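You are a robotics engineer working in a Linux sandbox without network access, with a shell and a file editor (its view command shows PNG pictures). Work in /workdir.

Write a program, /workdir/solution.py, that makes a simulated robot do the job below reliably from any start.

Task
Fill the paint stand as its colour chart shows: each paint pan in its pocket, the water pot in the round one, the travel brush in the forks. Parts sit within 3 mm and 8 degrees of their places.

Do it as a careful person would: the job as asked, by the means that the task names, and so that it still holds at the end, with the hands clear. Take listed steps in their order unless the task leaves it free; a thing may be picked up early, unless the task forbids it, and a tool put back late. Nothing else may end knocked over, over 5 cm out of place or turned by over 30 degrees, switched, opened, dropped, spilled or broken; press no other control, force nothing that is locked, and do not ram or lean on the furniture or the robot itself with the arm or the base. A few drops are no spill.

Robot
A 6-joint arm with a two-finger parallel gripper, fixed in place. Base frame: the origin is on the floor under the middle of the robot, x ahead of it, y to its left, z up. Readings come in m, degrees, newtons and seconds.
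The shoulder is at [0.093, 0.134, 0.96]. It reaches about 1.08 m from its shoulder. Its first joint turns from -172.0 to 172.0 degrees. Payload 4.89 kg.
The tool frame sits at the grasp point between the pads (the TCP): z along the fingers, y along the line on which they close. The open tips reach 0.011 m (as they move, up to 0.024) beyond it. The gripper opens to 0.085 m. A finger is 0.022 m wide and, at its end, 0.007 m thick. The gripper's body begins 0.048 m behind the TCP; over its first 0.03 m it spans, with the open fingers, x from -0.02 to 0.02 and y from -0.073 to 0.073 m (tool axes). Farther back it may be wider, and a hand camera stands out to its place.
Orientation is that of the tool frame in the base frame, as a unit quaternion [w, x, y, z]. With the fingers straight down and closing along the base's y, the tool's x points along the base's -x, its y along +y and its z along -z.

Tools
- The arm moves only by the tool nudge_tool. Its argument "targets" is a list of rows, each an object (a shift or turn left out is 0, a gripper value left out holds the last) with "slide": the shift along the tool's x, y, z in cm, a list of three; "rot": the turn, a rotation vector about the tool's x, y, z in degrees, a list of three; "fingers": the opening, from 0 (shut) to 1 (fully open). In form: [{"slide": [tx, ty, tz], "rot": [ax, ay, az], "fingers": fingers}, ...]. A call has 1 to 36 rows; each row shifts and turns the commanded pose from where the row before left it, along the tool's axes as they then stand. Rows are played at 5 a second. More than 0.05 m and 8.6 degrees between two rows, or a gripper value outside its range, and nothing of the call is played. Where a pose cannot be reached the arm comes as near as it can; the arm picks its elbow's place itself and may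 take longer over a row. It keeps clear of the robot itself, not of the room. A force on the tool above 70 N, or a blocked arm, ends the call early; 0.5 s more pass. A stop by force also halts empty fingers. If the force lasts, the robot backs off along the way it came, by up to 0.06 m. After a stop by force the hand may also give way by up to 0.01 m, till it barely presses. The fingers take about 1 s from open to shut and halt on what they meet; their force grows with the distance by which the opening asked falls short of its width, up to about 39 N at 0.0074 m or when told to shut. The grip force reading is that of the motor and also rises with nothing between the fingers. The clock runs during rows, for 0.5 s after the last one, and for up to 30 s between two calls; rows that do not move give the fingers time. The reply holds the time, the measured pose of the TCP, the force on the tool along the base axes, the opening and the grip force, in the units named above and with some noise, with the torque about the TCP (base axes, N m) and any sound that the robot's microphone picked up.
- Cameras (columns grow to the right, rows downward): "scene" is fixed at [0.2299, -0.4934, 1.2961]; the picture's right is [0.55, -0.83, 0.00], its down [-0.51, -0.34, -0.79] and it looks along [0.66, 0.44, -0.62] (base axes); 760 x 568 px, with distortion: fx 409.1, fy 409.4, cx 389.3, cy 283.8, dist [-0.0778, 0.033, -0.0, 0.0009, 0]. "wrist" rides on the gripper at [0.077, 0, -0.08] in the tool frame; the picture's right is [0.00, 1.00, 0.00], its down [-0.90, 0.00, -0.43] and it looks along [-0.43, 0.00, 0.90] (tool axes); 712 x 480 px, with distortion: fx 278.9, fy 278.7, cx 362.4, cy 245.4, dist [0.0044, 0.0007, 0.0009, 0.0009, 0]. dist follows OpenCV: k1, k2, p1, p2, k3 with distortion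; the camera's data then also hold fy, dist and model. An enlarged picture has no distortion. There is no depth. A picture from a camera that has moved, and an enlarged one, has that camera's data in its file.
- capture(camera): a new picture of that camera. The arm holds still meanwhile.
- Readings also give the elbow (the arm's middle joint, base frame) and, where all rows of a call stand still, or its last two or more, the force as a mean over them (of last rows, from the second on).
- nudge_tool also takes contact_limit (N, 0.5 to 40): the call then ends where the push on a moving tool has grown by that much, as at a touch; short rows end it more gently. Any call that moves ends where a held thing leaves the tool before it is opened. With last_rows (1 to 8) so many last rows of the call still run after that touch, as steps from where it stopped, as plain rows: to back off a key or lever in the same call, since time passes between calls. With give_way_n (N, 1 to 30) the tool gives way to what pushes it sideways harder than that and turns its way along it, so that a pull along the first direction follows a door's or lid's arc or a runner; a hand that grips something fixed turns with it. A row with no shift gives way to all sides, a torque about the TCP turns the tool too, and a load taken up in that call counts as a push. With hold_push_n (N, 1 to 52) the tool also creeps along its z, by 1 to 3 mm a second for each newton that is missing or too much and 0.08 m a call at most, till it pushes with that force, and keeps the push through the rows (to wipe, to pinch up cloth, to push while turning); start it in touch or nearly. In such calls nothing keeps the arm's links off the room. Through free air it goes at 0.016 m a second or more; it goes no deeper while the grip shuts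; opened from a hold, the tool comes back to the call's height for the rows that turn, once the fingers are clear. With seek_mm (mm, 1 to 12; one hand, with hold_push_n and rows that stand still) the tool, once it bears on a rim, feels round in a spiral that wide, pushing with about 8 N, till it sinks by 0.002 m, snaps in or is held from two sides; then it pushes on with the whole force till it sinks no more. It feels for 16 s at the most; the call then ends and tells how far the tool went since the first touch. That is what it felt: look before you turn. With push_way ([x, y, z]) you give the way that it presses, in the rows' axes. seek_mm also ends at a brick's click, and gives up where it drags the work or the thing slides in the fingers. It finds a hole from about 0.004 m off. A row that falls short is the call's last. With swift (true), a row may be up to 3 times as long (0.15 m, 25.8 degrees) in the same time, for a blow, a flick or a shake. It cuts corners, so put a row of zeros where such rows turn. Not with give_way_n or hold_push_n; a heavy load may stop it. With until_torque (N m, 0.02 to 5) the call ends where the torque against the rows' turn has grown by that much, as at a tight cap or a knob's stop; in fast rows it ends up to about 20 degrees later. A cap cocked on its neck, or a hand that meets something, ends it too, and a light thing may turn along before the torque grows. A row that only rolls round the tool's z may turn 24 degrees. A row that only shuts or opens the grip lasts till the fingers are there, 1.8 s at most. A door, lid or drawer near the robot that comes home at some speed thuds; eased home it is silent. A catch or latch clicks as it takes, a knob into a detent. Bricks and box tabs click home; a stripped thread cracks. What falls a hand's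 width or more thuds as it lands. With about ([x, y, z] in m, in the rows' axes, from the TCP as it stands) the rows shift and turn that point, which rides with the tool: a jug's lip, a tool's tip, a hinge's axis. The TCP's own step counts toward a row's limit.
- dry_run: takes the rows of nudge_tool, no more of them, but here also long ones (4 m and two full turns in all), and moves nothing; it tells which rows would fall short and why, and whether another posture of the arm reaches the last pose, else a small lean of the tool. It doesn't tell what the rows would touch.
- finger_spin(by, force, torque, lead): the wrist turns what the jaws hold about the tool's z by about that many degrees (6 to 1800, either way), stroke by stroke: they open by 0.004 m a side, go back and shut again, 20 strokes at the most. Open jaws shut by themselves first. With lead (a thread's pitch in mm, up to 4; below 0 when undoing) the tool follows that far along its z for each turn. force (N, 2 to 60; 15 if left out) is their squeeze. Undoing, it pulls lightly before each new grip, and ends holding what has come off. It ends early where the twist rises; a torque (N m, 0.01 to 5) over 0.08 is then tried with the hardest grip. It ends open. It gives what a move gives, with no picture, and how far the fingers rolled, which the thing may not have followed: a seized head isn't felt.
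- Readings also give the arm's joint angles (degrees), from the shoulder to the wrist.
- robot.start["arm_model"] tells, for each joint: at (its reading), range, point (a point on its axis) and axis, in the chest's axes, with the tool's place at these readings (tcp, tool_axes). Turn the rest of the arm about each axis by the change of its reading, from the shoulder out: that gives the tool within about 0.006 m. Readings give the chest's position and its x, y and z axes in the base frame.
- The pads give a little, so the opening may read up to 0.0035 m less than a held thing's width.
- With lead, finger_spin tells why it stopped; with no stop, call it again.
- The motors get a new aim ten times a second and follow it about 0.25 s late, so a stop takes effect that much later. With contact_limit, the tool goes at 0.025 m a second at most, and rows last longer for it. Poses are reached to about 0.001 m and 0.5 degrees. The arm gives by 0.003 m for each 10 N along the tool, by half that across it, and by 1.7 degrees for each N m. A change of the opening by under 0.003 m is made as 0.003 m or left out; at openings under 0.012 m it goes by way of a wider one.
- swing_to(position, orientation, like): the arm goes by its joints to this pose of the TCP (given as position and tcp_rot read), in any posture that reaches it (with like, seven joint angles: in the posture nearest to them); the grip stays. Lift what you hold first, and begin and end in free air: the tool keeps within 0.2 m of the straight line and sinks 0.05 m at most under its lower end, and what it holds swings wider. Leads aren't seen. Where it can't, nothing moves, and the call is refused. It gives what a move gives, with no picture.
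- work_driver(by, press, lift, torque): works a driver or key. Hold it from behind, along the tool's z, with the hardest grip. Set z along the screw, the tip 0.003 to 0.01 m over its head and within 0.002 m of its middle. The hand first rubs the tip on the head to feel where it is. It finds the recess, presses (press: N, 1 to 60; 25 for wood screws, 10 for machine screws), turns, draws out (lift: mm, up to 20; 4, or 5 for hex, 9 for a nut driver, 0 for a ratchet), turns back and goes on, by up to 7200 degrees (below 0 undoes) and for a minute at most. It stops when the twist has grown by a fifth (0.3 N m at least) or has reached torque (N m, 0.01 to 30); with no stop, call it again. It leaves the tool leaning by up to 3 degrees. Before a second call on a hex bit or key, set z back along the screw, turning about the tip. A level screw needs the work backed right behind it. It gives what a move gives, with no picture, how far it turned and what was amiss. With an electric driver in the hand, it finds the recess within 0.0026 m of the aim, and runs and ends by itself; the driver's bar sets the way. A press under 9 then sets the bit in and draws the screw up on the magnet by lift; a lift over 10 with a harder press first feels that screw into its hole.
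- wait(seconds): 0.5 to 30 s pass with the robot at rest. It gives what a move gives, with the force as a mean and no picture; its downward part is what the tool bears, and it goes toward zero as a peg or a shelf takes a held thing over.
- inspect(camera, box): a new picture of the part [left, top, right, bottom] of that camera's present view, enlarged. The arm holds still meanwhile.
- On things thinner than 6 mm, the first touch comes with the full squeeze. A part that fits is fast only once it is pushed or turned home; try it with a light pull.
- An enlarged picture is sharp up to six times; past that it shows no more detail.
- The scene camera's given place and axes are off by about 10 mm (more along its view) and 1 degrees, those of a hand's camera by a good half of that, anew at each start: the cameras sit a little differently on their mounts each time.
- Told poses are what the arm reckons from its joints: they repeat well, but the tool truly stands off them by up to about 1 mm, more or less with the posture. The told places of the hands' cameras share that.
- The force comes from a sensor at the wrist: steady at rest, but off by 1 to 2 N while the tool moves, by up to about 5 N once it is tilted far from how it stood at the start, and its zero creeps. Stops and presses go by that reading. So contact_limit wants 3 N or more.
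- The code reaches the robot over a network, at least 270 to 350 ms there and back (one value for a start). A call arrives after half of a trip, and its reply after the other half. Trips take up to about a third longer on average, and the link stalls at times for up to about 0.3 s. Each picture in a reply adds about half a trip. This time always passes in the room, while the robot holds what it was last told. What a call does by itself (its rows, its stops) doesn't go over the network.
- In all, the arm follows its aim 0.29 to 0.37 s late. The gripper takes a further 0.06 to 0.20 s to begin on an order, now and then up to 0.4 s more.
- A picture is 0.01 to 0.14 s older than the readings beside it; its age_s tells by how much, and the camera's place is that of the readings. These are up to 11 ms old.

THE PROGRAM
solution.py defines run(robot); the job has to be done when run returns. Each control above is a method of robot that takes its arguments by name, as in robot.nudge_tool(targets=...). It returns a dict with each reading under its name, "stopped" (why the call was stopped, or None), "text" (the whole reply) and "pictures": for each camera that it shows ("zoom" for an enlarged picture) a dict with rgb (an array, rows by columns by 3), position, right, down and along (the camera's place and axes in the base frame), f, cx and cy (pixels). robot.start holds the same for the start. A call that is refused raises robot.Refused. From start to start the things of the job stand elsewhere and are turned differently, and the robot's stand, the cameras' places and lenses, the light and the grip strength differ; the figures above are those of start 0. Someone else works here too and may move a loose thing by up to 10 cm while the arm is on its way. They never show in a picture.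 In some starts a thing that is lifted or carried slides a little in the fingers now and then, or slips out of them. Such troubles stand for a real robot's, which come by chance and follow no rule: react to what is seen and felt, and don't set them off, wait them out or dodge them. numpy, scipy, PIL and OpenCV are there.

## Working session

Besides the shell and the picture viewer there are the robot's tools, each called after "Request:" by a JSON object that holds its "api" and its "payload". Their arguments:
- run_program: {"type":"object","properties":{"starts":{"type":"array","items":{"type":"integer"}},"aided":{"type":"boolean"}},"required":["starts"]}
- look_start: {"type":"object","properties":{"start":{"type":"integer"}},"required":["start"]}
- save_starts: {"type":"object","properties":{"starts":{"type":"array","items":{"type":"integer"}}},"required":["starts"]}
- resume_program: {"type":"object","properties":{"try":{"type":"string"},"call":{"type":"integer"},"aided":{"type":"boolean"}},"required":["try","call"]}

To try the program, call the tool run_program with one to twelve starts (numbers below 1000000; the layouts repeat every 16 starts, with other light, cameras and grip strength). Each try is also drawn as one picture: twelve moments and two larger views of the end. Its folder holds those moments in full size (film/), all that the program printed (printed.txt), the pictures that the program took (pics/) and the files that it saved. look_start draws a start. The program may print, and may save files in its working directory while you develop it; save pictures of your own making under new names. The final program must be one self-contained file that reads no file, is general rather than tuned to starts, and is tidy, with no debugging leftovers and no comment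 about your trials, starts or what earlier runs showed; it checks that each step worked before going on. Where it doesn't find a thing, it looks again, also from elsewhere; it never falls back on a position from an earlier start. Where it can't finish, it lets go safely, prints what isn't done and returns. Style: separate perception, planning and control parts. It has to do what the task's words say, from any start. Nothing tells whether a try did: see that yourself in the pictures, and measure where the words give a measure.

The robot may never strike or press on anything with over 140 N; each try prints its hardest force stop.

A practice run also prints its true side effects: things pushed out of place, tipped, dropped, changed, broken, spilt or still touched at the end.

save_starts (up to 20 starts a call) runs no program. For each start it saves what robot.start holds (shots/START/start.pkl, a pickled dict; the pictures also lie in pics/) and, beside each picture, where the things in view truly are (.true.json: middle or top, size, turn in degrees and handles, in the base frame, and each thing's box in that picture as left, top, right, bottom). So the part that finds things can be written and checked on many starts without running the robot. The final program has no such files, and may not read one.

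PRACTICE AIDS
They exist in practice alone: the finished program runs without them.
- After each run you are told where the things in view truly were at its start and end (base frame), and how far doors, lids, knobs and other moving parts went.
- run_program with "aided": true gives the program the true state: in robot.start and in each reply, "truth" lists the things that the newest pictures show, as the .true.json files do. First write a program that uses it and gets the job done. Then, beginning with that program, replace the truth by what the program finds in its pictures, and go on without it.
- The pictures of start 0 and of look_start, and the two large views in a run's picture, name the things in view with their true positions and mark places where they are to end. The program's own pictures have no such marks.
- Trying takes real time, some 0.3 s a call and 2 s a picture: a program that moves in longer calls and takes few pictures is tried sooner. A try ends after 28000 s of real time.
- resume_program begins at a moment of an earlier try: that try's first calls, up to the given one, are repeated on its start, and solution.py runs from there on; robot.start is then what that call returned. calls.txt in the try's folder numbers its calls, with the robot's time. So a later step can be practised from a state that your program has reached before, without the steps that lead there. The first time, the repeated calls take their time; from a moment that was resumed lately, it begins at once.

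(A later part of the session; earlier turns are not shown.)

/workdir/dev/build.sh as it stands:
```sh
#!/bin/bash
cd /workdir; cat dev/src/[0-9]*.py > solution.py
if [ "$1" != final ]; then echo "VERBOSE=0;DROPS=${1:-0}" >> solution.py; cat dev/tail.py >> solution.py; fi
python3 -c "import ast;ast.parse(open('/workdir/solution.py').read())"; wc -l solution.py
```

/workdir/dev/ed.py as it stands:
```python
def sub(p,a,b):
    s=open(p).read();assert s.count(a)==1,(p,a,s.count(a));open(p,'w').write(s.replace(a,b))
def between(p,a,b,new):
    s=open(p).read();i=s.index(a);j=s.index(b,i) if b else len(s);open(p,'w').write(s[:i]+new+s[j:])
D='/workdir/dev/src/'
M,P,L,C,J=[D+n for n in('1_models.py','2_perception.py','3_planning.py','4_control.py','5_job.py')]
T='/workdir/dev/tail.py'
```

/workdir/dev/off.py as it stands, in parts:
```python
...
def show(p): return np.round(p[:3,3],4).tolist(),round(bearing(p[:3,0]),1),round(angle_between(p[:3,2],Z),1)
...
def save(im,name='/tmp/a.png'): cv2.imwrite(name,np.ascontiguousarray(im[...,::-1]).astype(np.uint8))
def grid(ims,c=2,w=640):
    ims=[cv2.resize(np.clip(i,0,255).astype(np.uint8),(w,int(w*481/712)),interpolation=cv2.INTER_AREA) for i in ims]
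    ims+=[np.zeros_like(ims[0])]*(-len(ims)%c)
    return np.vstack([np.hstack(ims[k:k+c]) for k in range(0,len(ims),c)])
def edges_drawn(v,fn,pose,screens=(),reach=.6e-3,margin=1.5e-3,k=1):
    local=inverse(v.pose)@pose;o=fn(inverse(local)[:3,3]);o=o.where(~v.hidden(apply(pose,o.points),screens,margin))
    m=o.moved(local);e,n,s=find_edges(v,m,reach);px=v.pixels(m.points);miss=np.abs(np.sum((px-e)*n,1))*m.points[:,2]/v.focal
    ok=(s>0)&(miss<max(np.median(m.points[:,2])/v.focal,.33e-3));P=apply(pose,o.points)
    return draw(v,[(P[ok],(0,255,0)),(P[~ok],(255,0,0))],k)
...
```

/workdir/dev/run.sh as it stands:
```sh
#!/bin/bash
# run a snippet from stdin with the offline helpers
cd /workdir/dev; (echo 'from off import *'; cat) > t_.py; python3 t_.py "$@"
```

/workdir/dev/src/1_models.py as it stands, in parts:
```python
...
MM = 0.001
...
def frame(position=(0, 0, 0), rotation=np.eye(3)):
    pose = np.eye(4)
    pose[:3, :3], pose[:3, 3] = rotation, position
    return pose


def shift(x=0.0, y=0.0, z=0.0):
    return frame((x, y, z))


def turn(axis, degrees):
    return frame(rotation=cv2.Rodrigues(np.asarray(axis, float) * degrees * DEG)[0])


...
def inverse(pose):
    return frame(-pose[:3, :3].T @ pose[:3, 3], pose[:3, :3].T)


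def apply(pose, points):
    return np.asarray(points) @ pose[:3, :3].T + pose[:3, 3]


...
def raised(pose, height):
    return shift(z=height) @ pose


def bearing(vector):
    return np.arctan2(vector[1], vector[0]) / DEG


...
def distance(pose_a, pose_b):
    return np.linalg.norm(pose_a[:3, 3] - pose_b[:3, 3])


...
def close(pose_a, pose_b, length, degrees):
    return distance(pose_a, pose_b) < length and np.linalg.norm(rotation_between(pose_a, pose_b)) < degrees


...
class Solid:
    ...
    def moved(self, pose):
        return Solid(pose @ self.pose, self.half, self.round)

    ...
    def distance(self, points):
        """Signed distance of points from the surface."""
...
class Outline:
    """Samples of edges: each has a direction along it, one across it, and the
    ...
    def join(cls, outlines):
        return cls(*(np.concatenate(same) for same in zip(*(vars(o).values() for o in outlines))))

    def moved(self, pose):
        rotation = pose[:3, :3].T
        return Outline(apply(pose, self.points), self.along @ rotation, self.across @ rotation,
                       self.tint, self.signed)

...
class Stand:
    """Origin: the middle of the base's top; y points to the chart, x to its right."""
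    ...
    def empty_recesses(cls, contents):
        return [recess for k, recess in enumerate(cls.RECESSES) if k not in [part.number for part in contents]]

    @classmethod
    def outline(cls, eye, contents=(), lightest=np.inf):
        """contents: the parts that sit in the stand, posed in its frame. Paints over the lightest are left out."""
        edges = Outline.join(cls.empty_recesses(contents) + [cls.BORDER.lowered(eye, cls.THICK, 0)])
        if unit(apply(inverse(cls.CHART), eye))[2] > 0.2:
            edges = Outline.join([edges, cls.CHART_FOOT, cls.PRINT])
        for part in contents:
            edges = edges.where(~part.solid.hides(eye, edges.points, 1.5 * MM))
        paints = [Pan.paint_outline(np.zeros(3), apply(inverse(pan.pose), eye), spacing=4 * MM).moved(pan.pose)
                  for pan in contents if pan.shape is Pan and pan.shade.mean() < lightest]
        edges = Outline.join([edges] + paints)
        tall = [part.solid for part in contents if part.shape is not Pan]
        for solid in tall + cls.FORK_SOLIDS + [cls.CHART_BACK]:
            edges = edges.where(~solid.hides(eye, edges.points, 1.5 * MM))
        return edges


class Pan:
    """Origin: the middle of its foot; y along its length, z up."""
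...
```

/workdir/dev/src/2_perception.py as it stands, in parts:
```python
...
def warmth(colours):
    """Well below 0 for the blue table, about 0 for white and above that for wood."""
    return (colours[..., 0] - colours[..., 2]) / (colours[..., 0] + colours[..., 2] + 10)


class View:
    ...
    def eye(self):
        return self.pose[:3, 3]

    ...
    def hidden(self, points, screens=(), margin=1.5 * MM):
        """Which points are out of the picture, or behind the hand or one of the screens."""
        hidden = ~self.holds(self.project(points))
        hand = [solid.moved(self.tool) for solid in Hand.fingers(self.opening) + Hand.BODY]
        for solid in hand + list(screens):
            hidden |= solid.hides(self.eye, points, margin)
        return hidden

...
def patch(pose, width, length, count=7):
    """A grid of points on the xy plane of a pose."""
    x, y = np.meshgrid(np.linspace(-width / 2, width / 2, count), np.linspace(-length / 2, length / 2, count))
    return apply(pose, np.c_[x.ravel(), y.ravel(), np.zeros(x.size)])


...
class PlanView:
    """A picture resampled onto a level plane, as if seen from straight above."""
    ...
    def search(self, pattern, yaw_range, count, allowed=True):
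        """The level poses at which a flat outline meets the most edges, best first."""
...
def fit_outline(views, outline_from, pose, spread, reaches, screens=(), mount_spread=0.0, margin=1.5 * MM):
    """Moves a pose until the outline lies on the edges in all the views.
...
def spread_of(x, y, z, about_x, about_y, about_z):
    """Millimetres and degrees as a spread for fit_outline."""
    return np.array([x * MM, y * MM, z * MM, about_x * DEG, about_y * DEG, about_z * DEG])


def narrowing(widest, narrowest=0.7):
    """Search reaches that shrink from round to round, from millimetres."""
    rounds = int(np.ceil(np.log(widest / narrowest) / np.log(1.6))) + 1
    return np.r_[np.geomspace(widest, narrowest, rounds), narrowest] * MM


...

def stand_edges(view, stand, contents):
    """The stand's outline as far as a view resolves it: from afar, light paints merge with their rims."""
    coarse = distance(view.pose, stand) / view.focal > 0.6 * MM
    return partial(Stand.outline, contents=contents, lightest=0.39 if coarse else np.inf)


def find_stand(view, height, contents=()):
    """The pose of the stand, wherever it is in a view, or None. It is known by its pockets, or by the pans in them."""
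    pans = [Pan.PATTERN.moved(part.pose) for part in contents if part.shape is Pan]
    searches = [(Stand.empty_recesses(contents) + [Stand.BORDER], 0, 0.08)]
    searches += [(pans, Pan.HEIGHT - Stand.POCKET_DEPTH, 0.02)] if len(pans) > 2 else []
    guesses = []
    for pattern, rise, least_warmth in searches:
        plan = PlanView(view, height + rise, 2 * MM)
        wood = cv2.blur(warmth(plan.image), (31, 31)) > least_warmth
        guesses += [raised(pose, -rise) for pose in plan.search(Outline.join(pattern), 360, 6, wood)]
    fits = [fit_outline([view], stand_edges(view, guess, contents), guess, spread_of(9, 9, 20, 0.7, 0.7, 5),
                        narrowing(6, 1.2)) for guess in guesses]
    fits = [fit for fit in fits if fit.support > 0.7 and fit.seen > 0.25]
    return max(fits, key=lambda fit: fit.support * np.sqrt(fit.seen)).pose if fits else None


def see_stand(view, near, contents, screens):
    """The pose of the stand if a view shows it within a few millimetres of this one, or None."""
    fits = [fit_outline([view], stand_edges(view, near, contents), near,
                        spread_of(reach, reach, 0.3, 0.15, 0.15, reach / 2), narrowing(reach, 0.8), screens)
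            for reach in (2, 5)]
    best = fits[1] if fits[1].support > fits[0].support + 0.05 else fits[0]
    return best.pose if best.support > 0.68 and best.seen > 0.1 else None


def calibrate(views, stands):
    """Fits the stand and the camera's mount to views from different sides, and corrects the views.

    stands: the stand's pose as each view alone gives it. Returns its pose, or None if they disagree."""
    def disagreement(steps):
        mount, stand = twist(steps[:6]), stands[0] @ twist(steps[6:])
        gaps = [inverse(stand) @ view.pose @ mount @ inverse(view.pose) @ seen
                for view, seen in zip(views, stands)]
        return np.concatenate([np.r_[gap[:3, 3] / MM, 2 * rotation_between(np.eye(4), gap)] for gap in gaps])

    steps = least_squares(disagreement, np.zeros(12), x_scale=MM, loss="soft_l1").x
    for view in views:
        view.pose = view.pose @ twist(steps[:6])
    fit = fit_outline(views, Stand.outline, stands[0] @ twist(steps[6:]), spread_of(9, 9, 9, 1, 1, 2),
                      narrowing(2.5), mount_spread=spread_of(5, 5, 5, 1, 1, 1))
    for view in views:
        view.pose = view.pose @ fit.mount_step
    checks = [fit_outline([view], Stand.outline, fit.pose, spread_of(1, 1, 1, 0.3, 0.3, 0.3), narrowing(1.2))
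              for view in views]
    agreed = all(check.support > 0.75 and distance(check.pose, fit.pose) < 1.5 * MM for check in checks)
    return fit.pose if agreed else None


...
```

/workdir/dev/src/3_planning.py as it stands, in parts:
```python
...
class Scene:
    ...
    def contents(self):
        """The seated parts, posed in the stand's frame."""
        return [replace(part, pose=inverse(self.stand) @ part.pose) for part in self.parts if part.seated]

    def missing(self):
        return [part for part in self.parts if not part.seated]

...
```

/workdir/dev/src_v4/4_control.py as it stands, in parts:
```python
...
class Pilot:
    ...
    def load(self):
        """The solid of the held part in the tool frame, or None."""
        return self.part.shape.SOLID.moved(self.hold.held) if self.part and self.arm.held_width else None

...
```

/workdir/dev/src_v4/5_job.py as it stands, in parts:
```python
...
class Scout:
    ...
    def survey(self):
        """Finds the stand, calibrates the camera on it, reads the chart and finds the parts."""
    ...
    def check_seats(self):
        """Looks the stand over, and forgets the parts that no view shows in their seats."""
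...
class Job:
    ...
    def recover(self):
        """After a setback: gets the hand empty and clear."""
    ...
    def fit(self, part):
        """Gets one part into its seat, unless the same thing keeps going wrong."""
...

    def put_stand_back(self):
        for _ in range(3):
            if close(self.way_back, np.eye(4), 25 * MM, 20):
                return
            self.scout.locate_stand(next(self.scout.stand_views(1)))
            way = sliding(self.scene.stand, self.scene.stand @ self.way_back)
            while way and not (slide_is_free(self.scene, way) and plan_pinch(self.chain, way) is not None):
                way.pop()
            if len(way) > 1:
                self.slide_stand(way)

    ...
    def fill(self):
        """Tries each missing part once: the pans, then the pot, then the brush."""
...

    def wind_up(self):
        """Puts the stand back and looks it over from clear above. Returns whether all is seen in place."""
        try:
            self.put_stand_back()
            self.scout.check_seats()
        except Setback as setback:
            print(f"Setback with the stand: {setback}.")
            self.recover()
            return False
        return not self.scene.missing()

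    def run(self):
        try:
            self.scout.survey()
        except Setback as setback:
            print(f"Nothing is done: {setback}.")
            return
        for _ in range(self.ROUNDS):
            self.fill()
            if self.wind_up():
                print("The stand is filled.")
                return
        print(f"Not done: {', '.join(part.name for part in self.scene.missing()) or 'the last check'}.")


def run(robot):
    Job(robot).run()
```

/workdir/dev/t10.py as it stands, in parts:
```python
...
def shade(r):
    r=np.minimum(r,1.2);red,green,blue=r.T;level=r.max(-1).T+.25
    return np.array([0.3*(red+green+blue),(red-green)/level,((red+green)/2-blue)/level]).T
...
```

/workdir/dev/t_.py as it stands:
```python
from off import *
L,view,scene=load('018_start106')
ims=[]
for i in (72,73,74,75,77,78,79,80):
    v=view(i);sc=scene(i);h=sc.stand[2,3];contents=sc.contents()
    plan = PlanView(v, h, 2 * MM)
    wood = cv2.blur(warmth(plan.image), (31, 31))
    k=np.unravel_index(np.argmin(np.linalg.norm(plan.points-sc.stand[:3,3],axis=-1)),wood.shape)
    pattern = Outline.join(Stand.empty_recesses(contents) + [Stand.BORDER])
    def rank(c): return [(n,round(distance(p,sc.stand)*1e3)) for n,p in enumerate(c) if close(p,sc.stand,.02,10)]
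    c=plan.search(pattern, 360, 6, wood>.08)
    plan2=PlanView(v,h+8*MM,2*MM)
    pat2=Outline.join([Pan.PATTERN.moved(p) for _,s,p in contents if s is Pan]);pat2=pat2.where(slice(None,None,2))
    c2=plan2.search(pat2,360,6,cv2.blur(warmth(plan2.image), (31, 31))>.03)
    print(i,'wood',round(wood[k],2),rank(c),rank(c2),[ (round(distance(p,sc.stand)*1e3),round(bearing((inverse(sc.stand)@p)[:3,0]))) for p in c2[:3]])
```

```bash
cd /workdir; ls runs/*/log.pkl | wc -l; ls runs/*/log.pkl | tail -45 | tr '\n' ' '; dev/run.sh <<'E'
import collections
runs=[os.path.dirname(f).split('/')[-1] for f in sorted(glob.glob('/workdir/runs/*/log.pkl'))]
runs=[r for r in runs if glob.glob(f'/workdir/runs/{r}/pics/*_zoom.png')][-14:]
t0=time.time()
for r in runs:
    try: L,view,scene=load(r)
    except Exception as e: print(r,'skip',e);continue
    st=collections.Counter();worst=0;bad=[]
    for i,e in enumerate(L[:-1]):
        if not e['scene'] or e['focal']>300: continue
        sc=scene(i);c=sc.contents()
        if len(c)<3: continue
        v=view(i)
        if v.hidden(apply(sc.stand,patch(np.eye(4),.22,.12))).mean()>.35: continue
        scr=[p.solid for p in sc.missing() if p.pose is not None]+([SH[e['scene']['load'][0]].SOLID.moved(e['tool']@e['scene']['load'][1])] if e['scene'].get('load') else [])
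        s=see_stand(v,sc.stand,c,scr);f=find_stand(v,sc.stand[2,3],c)
        coarse=distance(v.pose,sc.stand)/v.focal>.6e-3
        st['n']+=1;st['coarse']+=coarse;st['see']+=s is not None;st['find']+=f is not None
        if f is not None and not close(f,sc.stand,.008,3): bad.append((i,round(distance(f,sc.stand)*1e3)))
        if s is None or f is None: bad.append((i,len(c),bool(coarse),s is not None,f is not None))
    print(r,dict(st),bad,round(time.time()-t0))
E
```

```text
54
runs/009_start3/log.pkl runs/009_start4/log.pkl runs/009_start5/log.pkl runs/009_start6/log.pkl runs/010_start0/log.pkl runs/010_start11/log.pkl runs/010_start13/log.pkl runs/010_start14/log.pkl runs/010_start15/log.pkl runs/010_start2/log.pkl runs/010_start3/log.pkl runs/010_start7/log.pkl runs/010_start8/log.pkl runs/010_start9/log.pkl runs/011_start10/log.pkl runs/011_start12/log.pkl runs/011_start2/log.pkl runs/011_start4/log.pkl runs/013_start17/log.pkl runs/013_start18/log.pkl runs/013_start20/log.pkl runs/013_start28/log.pkl runs/014_start32/log.pkl runs/014_start35/log.pkl runs/014_start37/log.pkl runs/014_start38/log.pkl runs/014_start39/log.pkl runs/014_start40/log.pkl runs/014_start41/log.pkl runs/014_start42/log.pkl runs/014_start43/log.pkl runs/014_start45/log.pkl runs/014_start46/log.pkl runs/014_start47/log.pkl runs/015_start33/log.pkl runs/015_start34/log.pkl runs/015_start36/log.pkl runs/015_start44/log.pkl runs/016_start33/log.pkl runs/016_start36/log.pkl runs/016_start49/log.pkl runs/016_start55/log.pkl runs/016_start59/log.pkl runs/016_start62/log.pkl runs/018_start106/log.pkl 014_start45 {'n': 1, 'coarse': np.int64(0), 'see': 1, 'find': 1} [] 1
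014_start46 {} [] 1
014_start47 {'n': 2, 'coarse': np.int64(1), 'see': 2, 'find': 2} [(67, 54)] 3
015_start33 {} [] 3
015_start34 {'n': 1, 'coarse': np.int64(0), 'see': 1, 'find': 1} [] 4
015_start36 {'n': 1, 'coarse': np.int64(1), 'see': 1, 'find': 1} [] 5
015_start44 {'n': 1, 'coarse': np.int64(0), 'see': 1, 'find': 1} [] 6
016_start33 {'n': 1, 'coarse': np.int64(1), 'see': 1, 'find': 1} [] 7
016_start36 {'n': 1, 'coarse': np.int64(1), 'see': 1, 'find': 1} [] 7
016_start49 {'n': 1, 'coarse': np.int64(0), 'see': 1, 'find': 1} [] 8
016_start55 {'n': 1, 'coarse': np.int64(0), 'see': 1, 'find': 1} [] 10
016_start59 {} [] 10
016_start62 {} [] 10
018_start106 {'n': 16, 'coarse': np.int64(15), 'see': 16, 'find': 16} [] 43
```

```bash
cd /workdir; dev/run.sh <<'E'
L,view,scene=load('014_start47')
i=67;v=view(i);sc=scene(i);c=sc.contents()
f=find_stand(v,sc.stand[2,3],c);print(show(f),show(sc.stand),len(c))
ims=[]
for p in (f,sc.stand):
    o=stand_edges(v,p,c)
    ft=fit_outline([v],o,p,spread_of(9, 9, 20, 0.7, 0.7, 5),narrowing(6, 1.2));print(ft.support,ft.seen)
    ims.append(edges_drawn(v,o,ft.pose))
save(grid(ims,2,712))
E
grep -n "v6[5-9]" runs/014_start47/log.txt
```

```text
([0.852, -0.0005, 0.7702], np.float64(101.7), np.float64(0.7)) ([0.848, -0.054, 0.7697], np.float64(-78.5), np.float64(0.3)) 11
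0.8766519823788547 0.7516556291390728
0.9759036144578314 0.5076452599388379
95:[204]   v65 track locate_stand True sup 0.90 seen 0.71 [-0.57, -0.18, 0.12] [-0.06, -0.05, -0.05]
96:[206]   v66 in hand [-0.45, -0.14, 0.24] [-0.0, 0.8, -0.2]
97:[207]   v67 track locate_stand True sup 0.92 seen 0.66 [0.39, -0.26, 0.16] [-0.0, 0.06, 0.06]
99:[212]   v68 track place True sup 0.89 seen 0.54 [-0.08, 0.3, -0.19] [-0.03, -0.06, -0.02]
100:[212]   v68 sits the travel brush [-0.3, -0.2, 0.0] 0.0 True sup 0.80 seen 1.00
101:[216]   v69 track locate_stand True sup 0.93 seen 1.00 [0.02, -0.02, -0.0] [0.0, -0.01, 0.07]
```

View /tmp/a.png

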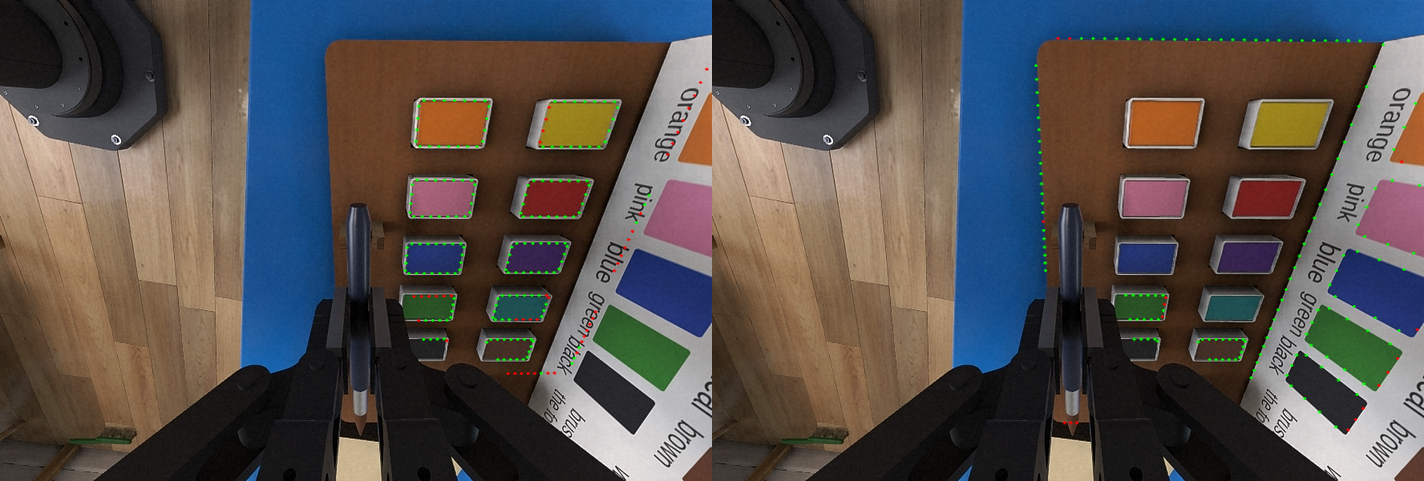

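```bash
cd /workdir; cat > /tmp/e.py <<'E'
from ed import *
sub(M,'''    def outline(cls, eye, contents=(), lightest=np.inf):
        """contents: the parts that sit in the stand, posed in its frame. Paints over the lightest are left out."""''','''    def outline(cls, eye, contents=(), with_paints=True):
        """contents: the parts that sit in the stand, posed in its frame."""''')
sub(M,'pan.shape is Pan and pan.shade.mean() < lightest]','pan.shape is Pan and with_paints]')
between(P,'def stand_edges(view','def calibrate(views','''def find_stand(view, height, contents=()):
    """The pose of the stand, wherever it is in a view, or None. It is known by its pockets, or by the pans in them."""
    pans = [Pan.PATTERN.moved(part.pose) for part in contents if part.shape is Pan]
    pattern, rise, least_warmth = ((pans, Pan.HEIGHT - Stand.POCKET_DEPTH, 0.02) if len(pans) > 4
                                   else (Stand.empty_recesses(contents) + [Stand.BORDER], 0, 0.08))
    plan = PlanView(view, height + rise, 2 * MM)
    wood = cv2.blur(warmth(plan.image), (31, 31)) > least_warmth
    outline = partial(Stand.outline, contents=contents, with_paints=False)
    fits = [fit_outline([view], outline, raised(pose, -rise), spread_of(9, 9, 20, 0.7, 0.7, 5), narrowing(6, 1.2))
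            for pose in plan.search(Outline.join(pattern), 360, 6, wood)]
    fits = [fit for fit in fits if fit.support > 0.7 and fit.seen > 0.25]
    return max(fits, key=lambda fit: fit.support * np.sqrt(fit.seen)).pose if fits else None


def see_stand(view, near, contents, screens):
    """The pose of the stand if a view shows it within a few millimetres of this one, or None.

    From afar the paints merge with their rims; then most of the stand itself has to be seen."""
    for with_paints, least_support, least_seen in ((True, 0.68, 0.1), (False, 0.85, 0.6)):
        fits = [fit_outline([view], partial(Stand.outline, contents=contents, with_paints=with_paints), near,
                            spread_of(reach, reach, 0.3, 0.15, 0.15, reach / 2), narrowing(reach, 0.8), screens)
                for reach in (2, 5)]
        best = fits[1] if fits[1].support > fits[0].support + 0.05 else fits[0]
        if best.support > least_support and best.seen > least_seen:
            return best.pose
    return None


''')
E
cd dev; PYTHONPATH=. python3 /tmp/e.py; cd ..; dev/run.sh <<'E'
import collections
runs=[os.path.dirname(f).split('/')[-1] for f in sorted(glob.glob('/workdir/runs/*/log.pkl'))]
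runs=[r for r in runs if glob.glob(f'/workdir/runs/{r}/pics/*_zoom.png')][-14:]
t0=time.time()
for r in runs:
    try: L,view,scene=load(r)
    except Exception as e: print(r,'skip',e);continue
    st=collections.Counter();worst=0;bad=[]
    for i,e in enumerate(L[:-1]):
        if not e['scene']: continue
        sc=scene(i);c=sc.contents()
        if len(c)<2: continue
        v=view(i)
        hid=v.hidden(apply(sc.stand,patch(np.eye(4),.22,.12))).mean()
        if hid>(.35 if e['focal']<300 else .2): continue
        scr=[p.solid for p in sc.missing() if p.pose is not None]+([SH[e['scene']['load'][0]].SOLID.moved(e['tool']@e['scene']['load'][1])] if e['scene'].get('load') else [])
        s=see_stand(v,sc.stand,c,scr);f=find_stand(v,sc.stand[2,3],c)
        st['n']+=1;st['see']+=s is not None;st['find']+=f is not None
        if f is not None and not close(f,sc.stand,.008,3): bad.append(('WRONG',i,round(distance(f,sc.stand)*1e3)))
        if s is None or f is None: bad.append((i,len(c),round(hid,2),s is not None,f is not None))
    print(r,dict(st),bad,round(time.time()-t0))
E
```

```text
014_start45 {'n': 5, 'see': 5, 'find': 5} [] 2
014_start46 {'n': 5, 'see': 5, 'find': 5} [] 5
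014_start47 {'n': 7, 'see': 7, 'find': 7} [] 7
015_start33 {'n': 15, 'see': 15, 'find': 15} [] 16
015_start34 {'n': 11, 'see': 11, 'find': 11} [] 22
015_start36 {'n': 19, 'see': 19, 'find': 19} [] 31
015_start44 {'n': 17, 'see': 17, 'find': 17} [] 39
016_start33 {'n': 12, 'see': 12, 'find': 12} [] 44
016_start36 {'n': 31, 'see': 31, 'find': 25} [(107, 5, np.float64(0.0), True, False), (108, 5, np.float64(0.0), True, False), (109, 5, np.float64(0.0), True, False), (130, 5, np.float64(0.0), True, False), (155, 6, np.float64(0.16), True, False), (164, 6, np.float64(0.14), True, False)] 59
016_start49 {'n': 10, 'see': 10, 'find': 10} [] 63
016_start55 {'n': 8, 'see': 8, 'find': 8} [] 67
016_start59 {'n': 15, 'see': 15, 'find': 15} [] 76
016_start62 {'n': 25, 'see': 25, 'find': 24} [(123, 10, np.float64(0.06), True, False)] 86
018_start106 {'n': 22, 'see': 16, 'find': 22} [(75, 12, np.float64(0.14), False, True), (76, 12, np.float64(0.14), False, True), (81, 12, np.float64(0.14), False, True), (82, 12, np.float64(0.14), False, True), (87, 12, np.float64(0.14), False, True), (88, 12, np.float64(0.14), False, True)] 105
```

```bash
cd /workdir; dev/run.sh <<'E'
L,view,scene=load('018_start106')
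v=view(75);sc=scene(75);f=fit_outline([v], partial(Stand.outline, contents=sc.contents(),with_paints=False), sc.stand,spread_of(2, 2, 0.3, 0.15, 0.15, 1), narrowing(2, 0.8));print(f.support,f.seen)
for r,ii in (('016_start36',(107,108,130,155)),('016_start62',(123,))):
  L,view,scene=load(r)
  for i in ii:
    v=view(i);sc=scene(i);c=sc.contents();h=sc.stand[2,3]
    def rank(c): return [(n,round(distance(p,sc.stand)*1e3)) for n,p in enumerate(c) if close(p,sc.stand,.02,10)]
    plan=PlanView(v,h,2*MM);plan2=PlanView(v,h+8*MM,2*MM)
    c1=plan.search(Outline.join(Stand.empty_recesses(c) + [Stand.BORDER]),360,6,cv2.blur(warmth(plan.image), (31, 31))>.08)
    c2=plan2.search(Outline.join([Pan.PATTERN.moved(p.pose) for p in c if p.shape is Pan]),360,6,cv2.blur(warmth(plan2.image), (31, 31))>.02)
    f=fit_outline([v],partial(Stand.outline, contents=c,with_paints=False),sc.stand,spread_of(9, 9, 20, 0.7, 0.7, 5), narrowing(6, 1.2))
    print(r,i,[p.number for p in c],rank(c1),rank(c2),round(f.support,2),round(f.seen,2),[ (round(distance(p,sc.stand)*1e3),round(bearing((inverse(sc.stand)@p)[:3,0]))) for p in c2[:4]])
E
```

```text
1.0 0.5757575757575758
016_start36 107 [1, 3, 7, 8, 9] [(0, 1)] [] 0.99 1.0 [(27, 179), (61, -1), (51, 2), (81, -1)]
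016_start36 108 [1, 3, 7, 8, 9] [(0, 0)] [] 0.98 1.0 [(28, 180), (83, 180), (63, 0), (59, -178)]
016_start36 130 [1, 2, 3, 7, 9] [(0, 0)] [] 0.94 1.0 [(29, 179), (55, 179), (31, 0), (85, 179)]
016_start36 155 [1, 2, 3, 7, 8, 9] [(0, 0)] [] 0.96 0.61 [(28, 180), (55, 180), (32, 0), (60, 0)]
016_start62 123 [0, 1, 2, 4, 5, 6, 8, 9, 10, 11] [(0, 2)] [(1, 8)] 0.7 0.5 [(55, -179), (8, 0), (86, 179), (75, -85)]
```

```bash
cd /workdir; cat > /tmp/e.py <<'E'
from ed import *
sub(P,'if len(pans) > 4','if len(pans) > 7')
sub(P,'(False, 0.85, 0.6)','(False, 0.85, 0.45)')
E
cd dev; PYTHONPATH=. python3 /tmp/e.py; cd ..; dev/run.sh <<'E'
import collections
runs=[os.path.dirname(f).split('/')[-1] for f in sorted(glob.glob('/workdir/runs/*/log.pkl'))]
runs=[r for r in runs if glob.glob(f'/workdir/runs/{r}/pics/*_zoom.png')][-22:]
t0=time.time()
for r in runs:
    try: L,view,scene=load(r)
    except Exception as e: print(r,'skip',e);continue
    st=collections.Counter();worst=0;bad=[]
    for i,e in enumerate(L[:-1]):
        if not e['scene']: continue
        sc=scene(i);c=sc.contents()
        if len(c)<2: continue
        v=view(i)
        hid=v.hidden(apply(sc.stand,patch(np.eye(4),.22,.12))).mean()
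        if hid>(.35 if e['focal']<300 else .2): continue
        scr=[p.solid for p in sc.missing() if p.pose is not None]+([SH[e['scene']['load'][0]].SOLID.moved(e['tool']@e['scene']['load'][1])] if e['scene'].get('load') else [])
        s=see_stand(v,sc.stand,c,scr);f=find_stand(v,sc.stand[2,3],c)
        st['n']+=1;st['see']+=s is not None;st['find']+=f is not None
        if f is not None and not close(f,sc.stand,.008,3): bad.append(('WRONG',i,round(distance(f,sc.stand)*1e3)))
        if s is None or f is None: bad.append((i,len(c),float(round(hid,2)),s is not None,f is not None))
        # a moved stand must not be taken for being where it was
        for d in (shift(.012,0),shift(0,.012),shift(.031,0),turn(Z,8)):
            g=see_stand(v,sc.stand@d,c,scr)
            if g is not None and not close(g,sc.stand,.002,1): bad.append(('FALSE',i,len(c),round(distance(g,sc.stand)*1e3)))
    print(r,dict(st),bad,round(time.time()-t0))
E
```

```text
014_start35 {'n': 4, 'see': 4, 'find': 4} [('FALSE', 30, 4, 31)] 4
014_start37 {'n': 5, 'see': 5, 'find': 5} [] 9
014_start38 {'n': 5, 'see': 5, 'find': 5} [('FALSE', 65, 10, 31)] 13
014_start39 {'n': 4, 'see': 4, 'find': 3} [('FALSE', 25, 3, 31), (55, 9, 0.14, True, False)] 17
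014_start40 {'n': 5, 'see': 5, 'find': 5} [] 21
014_start41 {'n': 9, 'see': 9, 'find': 9} [] 30
014_start42 {'n': 5, 'see': 5, 'find': 5} [('FALSE', 77, 12, 5), ('FALSE', 77, 12, 5)] 35
014_start43 {'n': 3, 'see': 3, 'find': 3} [] 37
014_start45 {'n': 5, 'see': 5, 'find': 5} [('FALSE', 35, 4, 31), ('FALSE', 70, 11, 30)] 41
014_start46 {'n': 5, 'see': 5, 'find': 5} [('FALSE', 24, 2, 31), ('FALSE', 66, 11, 30)] 45
014_start47 {'n': 7, 'see': 7, 'find': 7} [('FALSE', 60, 10, 31), ('FALSE', 65, 11, 31), ('FALSE', 67, 11, 32)] 51
015_start33 {'n': 15, 'see': 15, 'find': 15} [] 65
015_start34 {'n': 11, 'see': 11, 'find': 11} [('FALSE', 119, 10, 31), ('FALSE', 124, 11, 31)] 76
015_start36 {'n': 19, 'see': 19, 'find': 19} [] 92
015_start44 {'n': 17, 'see': 17, 'find': 17} [] 108
016_start33 {'n': 12, 'see': 12, 'find': 12} [('FALSE', 70, 4, 31), ('FALSE', 120, 11, 31)] 119
016_start36 {'n': 31, 'see': 31, 'find': 31} [('FALSE', 217, 10, 31), ('FALSE', 219, 11, 31)] 148
016_start49 {'n': 10, 'see': 10, 'find': 10} [('FALSE', 115, 10, 31), ('FALSE', 120, 11, 31)] 158
016_start55 {'n': 8, 'see': 8, 'find': 8} [('FALSE', 70, 3, 31)] 165
016_start59 {'n': 15, 'see': 15, 'find': 15} [('FALSE', 48, 2, 31), ('FALSE', 59, 3, 31), ('FALSE', 60, 3, 31), ('FALSE', 181, 10, 31), ('FALSE', 217, 11, 31), ('FALSE', 218, 11, 31)] 182
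016_start62 {'n': 25, 'see': 25, 'find': 24} [(123, 10, 0.06, True, False)] 205
018_start106 {'n': 22, 'see': 22, 'find': 22} [('FALSE', 74, 12, 31), ('FALSE', 80, 12, 31), ('FALSE', 86, 12, 31)] 234
```

```bash
cd /workdir; cat > /tmp/e.py <<'E'
from ed import *
sub(J,'''    def put_stand_back(self):
        for _ in range(3):
            if close(self.way_back, np.eye(4), 25 * MM, 20):
                return
''','''    def stand_is_back(self):
        return close(self.way_back, np.eye(4), 25 * MM, 20)

    def put_stand_back(self):
        for _ in range(3):
            if self.stand_is_back():
                return
''')
between(J,'    def wind_up(self):','def run(robot)','''    def wind_up(self):
        """Puts the stand back and looks it over from clear above. Returns what is not done."""
        undone = []
        try:
            self.put_stand_back()
            self.scout.check_seats()
        except Setback as setback:
            print(f"Setback with the stand: {setback}.")
            self.recover()
            undone.append("the last check")
        if not self.stand_is_back():
            undone.append("sliding the stand back")
        return [part.name for part in self.scene.missing()] + undone

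    def run(self):
        try:
            self.scout.survey()
        except Setback as setback:
            print(f"Nothing is done: {setback}.")
            return
        for _ in range(self.ROUNDS):
            self.fill()
            undone = self.wind_up()
            if not undone:
                print("The stand is filled.")
                return
        print(f"Not done: {', '.join(undone)}.")


''')
E
cd dev; PYTHONPATH=. python3 /tmp/e.py; cd ..; dev/build.sh 0
```

```text
2296 solution.py
```

Request:
{"api": "run_program", "payload": {"starts": [106,108]}}

```text
start 106: the program ran to its end; ended at 699 s after 249 calls; force stops 0; side effects: none; picture: runs/019_start106/film.png
truly, at the start (base frame, m): paint stand middle [0.959, -0.048, 0.813], turned -178.0 degrees; yellow paint pan middle [0.927, 0.246, 0.772], turned -87.0 degrees; orange paint pan middle [0.895, -0.354, 0.772], turned -8.0 degrees; red paint pan middle [0.872, 0.141, 0.772], turned 5.0 degrees; pink paint pan middle [0.838, -0.25, 0.772], turned -98.0 degrees; purple paint pan middle [0.944, 0.2, 0.772], turned -65.0 degrees; blue paint pan middle [0.874, 0.245, 0.772], turned -20.0 degrees; teal paint pan middle [0.898, -0.246, 0.772], turned -73.0 degrees; green paint pan middle [0.968, 0.141, 0.772], turned -65.0 degrees; brown paint pan middle [0.896, -0.302, 0.772], turned -93.0 degrees; black paint pan middle [0.914, 0.163, 0.772], turned -89.0 degrees; water pot middle [0.839, -0.346, 0.782], turned -88.0 degrees; travel brush middle [0.954, -0.299, 0.782], turned -88.0 degrees
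truly, at the end (base frame, m): paint stand middle [0.96, -0.051, 0.813], turned -179.0 degrees; yellow paint pan middle [1.049, -0.068, 0.77], turned -179.0 degrees; orange paint pan middle [1.047, -0.016, 0.77], turned 1.0 degrees; red paint pan middle [1.018, -0.069, 0.77], turned 1.0 degrees; pink paint pan middle [1.016, -0.017, 0.77], turned 1.0 degrees; purple paint pan middle [0.987, -0.07, 0.77], turned -179.0 degrees; blue paint pan middle [0.985, -0.018, 0.77], turned 1.0 degrees; teal paint pan middle [0.955, -0.071, 0.77], turned -179.0 degrees; green paint pan middle [0.954, -0.018, 0.77], turned 1.0 degrees; brown paint pan middle [0.924, -0.071, 0.77], turned 1.0 degrees; black paint pan middle [0.923, -0.019, 0.77], turned -179.0 degrees; water pot middle [0.876, -0.063, 0.78], turned -29.0 degrees; travel brush middle [0.954, 0.018, 0.785], turned -179.0 degrees; pan board middle [0.92, 0.195, 0.758], turned -90.0 degrees; front bumper middle [1.143, -0.023, 0.751], turned -12.0 degrees; wood chip middle [1.128, -0.076, 0.751], turned -102.0 degrees
seated 12 real s 693 pics 78

start 108: the program ran to its end; ended at 622 s after 238 calls; force stops 0; side effects: none; picture: runs/019_start108/film.png
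truly, at the start (base frame, m): paint stand middle [0.907, -0.102, 0.813], turned 65.0 degrees; yellow paint pan middle [0.92, 0.197, 0.772], turned -82.0 degrees; orange paint pan middle [0.868, -0.399, 0.772], turned -10.0 degrees; red paint pan middle [0.821, 0.117, 0.772], turned 129.0 degrees; pink paint pan middle [0.814, -0.293, 0.772], turned -100.0 degrees; purple paint pan middle [0.92, 0.145, 0.772], turned -105.0 degrees; blue paint pan middle [0.824, 0.195, 0.772], turned -20.0 degrees; teal paint pan middle [0.874, -0.291, 0.772], turned -75.0 degrees; green paint pan middle [0.918, 0.091, 0.772], turned -65.0 degrees; brown paint pan middle [0.87, -0.347, 0.772], turned -95.0 degrees; black paint pan middle [0.87, 0.153, 0.772], turned 153.0 degrees; water pot middle [0.812, -0.389, 0.782], turned -90.0 degrees; travel brush middle [0.928, -0.346, 0.782], turned -90.0 degrees; pan board middle [0.87, 0.145, 0.758], turned -90.0 degrees
truly, at the end (base frame, m): paint stand middle [0.907, -0.1, 0.813], turned 54.0 degrees; yellow paint pan middle [0.84, -0.16, 0.77], turned 54.0 degrees; orange paint pan middle [0.882, -0.19, 0.77], turned 54.0 degrees; red paint pan middle [0.858, -0.135, 0.77], turned -126.0 degrees; pink paint pan middle [0.9, -0.166, 0.77], turned 54.0 degrees; purple paint pan middle [0.876, -0.11, 0.77], turned -126.0 degrees; blue paint pan middle [0.918, -0.14, 0.77], turned 55.0 degrees; teal paint pan middle [0.894, -0.085, 0.77], turned 54.0 degrees; green paint pan middle [0.936, -0.115, 0.77], turned 54.0 degrees; brown paint pan middle [0.912, -0.06, 0.77], turned 54.0 degrees; black paint pan middle [0.954, -0.09, 0.77], turned -125.0 degrees; water pot middle [0.948, -0.026, 0.78], turned -53.0 degrees; travel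 brush middle [0.967, -0.136, 0.785], turned 55.0 degrees; brush board middle [0.87, -0.345, 0.768], turned -90.0 degrees; wood chip middle [1.078, -0.127, 0.751], turned -102.0 degrees; front bumper middle [1.093, -0.073, 0.751], turned -12.0 degrees
seated 12 real s 574 pics 75
```

```bash
cd /workdir; grep -n '!\|Setback\|   \[' runs/019_start106/log.txt | head -20; echo; grep -n -B6 -A8 'Setback' runs/019_start108/log.txt;  grep -n '!' runs/019_start108/log.txt
```

```text
6:[35] ! slid from [957.9, -33.1, 768.6] yaw -178.3 tilt 0.1 goal [897.9, -33.1, 768.6] yaw 136.7 tilt 0.1 got [900.2, -35.5, 768.5] yaw 137.1 tilt 0.1
107:[247] ! slid from [900.6, -35.5, 768.8] yaw 136.9 tilt 0.3 goal [960.6, -35.2, 768.8] yaw -178.1 tilt 0.3 got [959.4, -36.8, 769.0] yaw -179.0 tilt 0.2

6:[37] ! slid from [919.4, -108.0, 769.0] yaw 64.5 tilt 0.1 goal [919.4, -108.0, 769.0] yaw 54.5 tilt 0.1 got [918.8, -107.9, 769.2] yaw 55.0 tilt 0.1
```

```bash
cd /workdir; cat runs/017_start108/printed.txt; dev/run.sh <<'E'
P=sorted(glob.glob('/workdir/runs/017_start108/pics/*_zoom.png'),key=lambda f:int(os.path.basename(f).split('_')[0]))
print(len(P))
ims=[]
for k,p in enumerate(P[12:]):
    im=cv2.imread(p)[...,::-1].copy();cv2.putText(im,str(k+12),(10,60),0,2,(255,255,0),4);ims.append(im)
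save(grid(ims,9,200))
E
```

```text
Setback with pan 4 of the front row: the fingers did not close on it.
The stand is filled.
80
```

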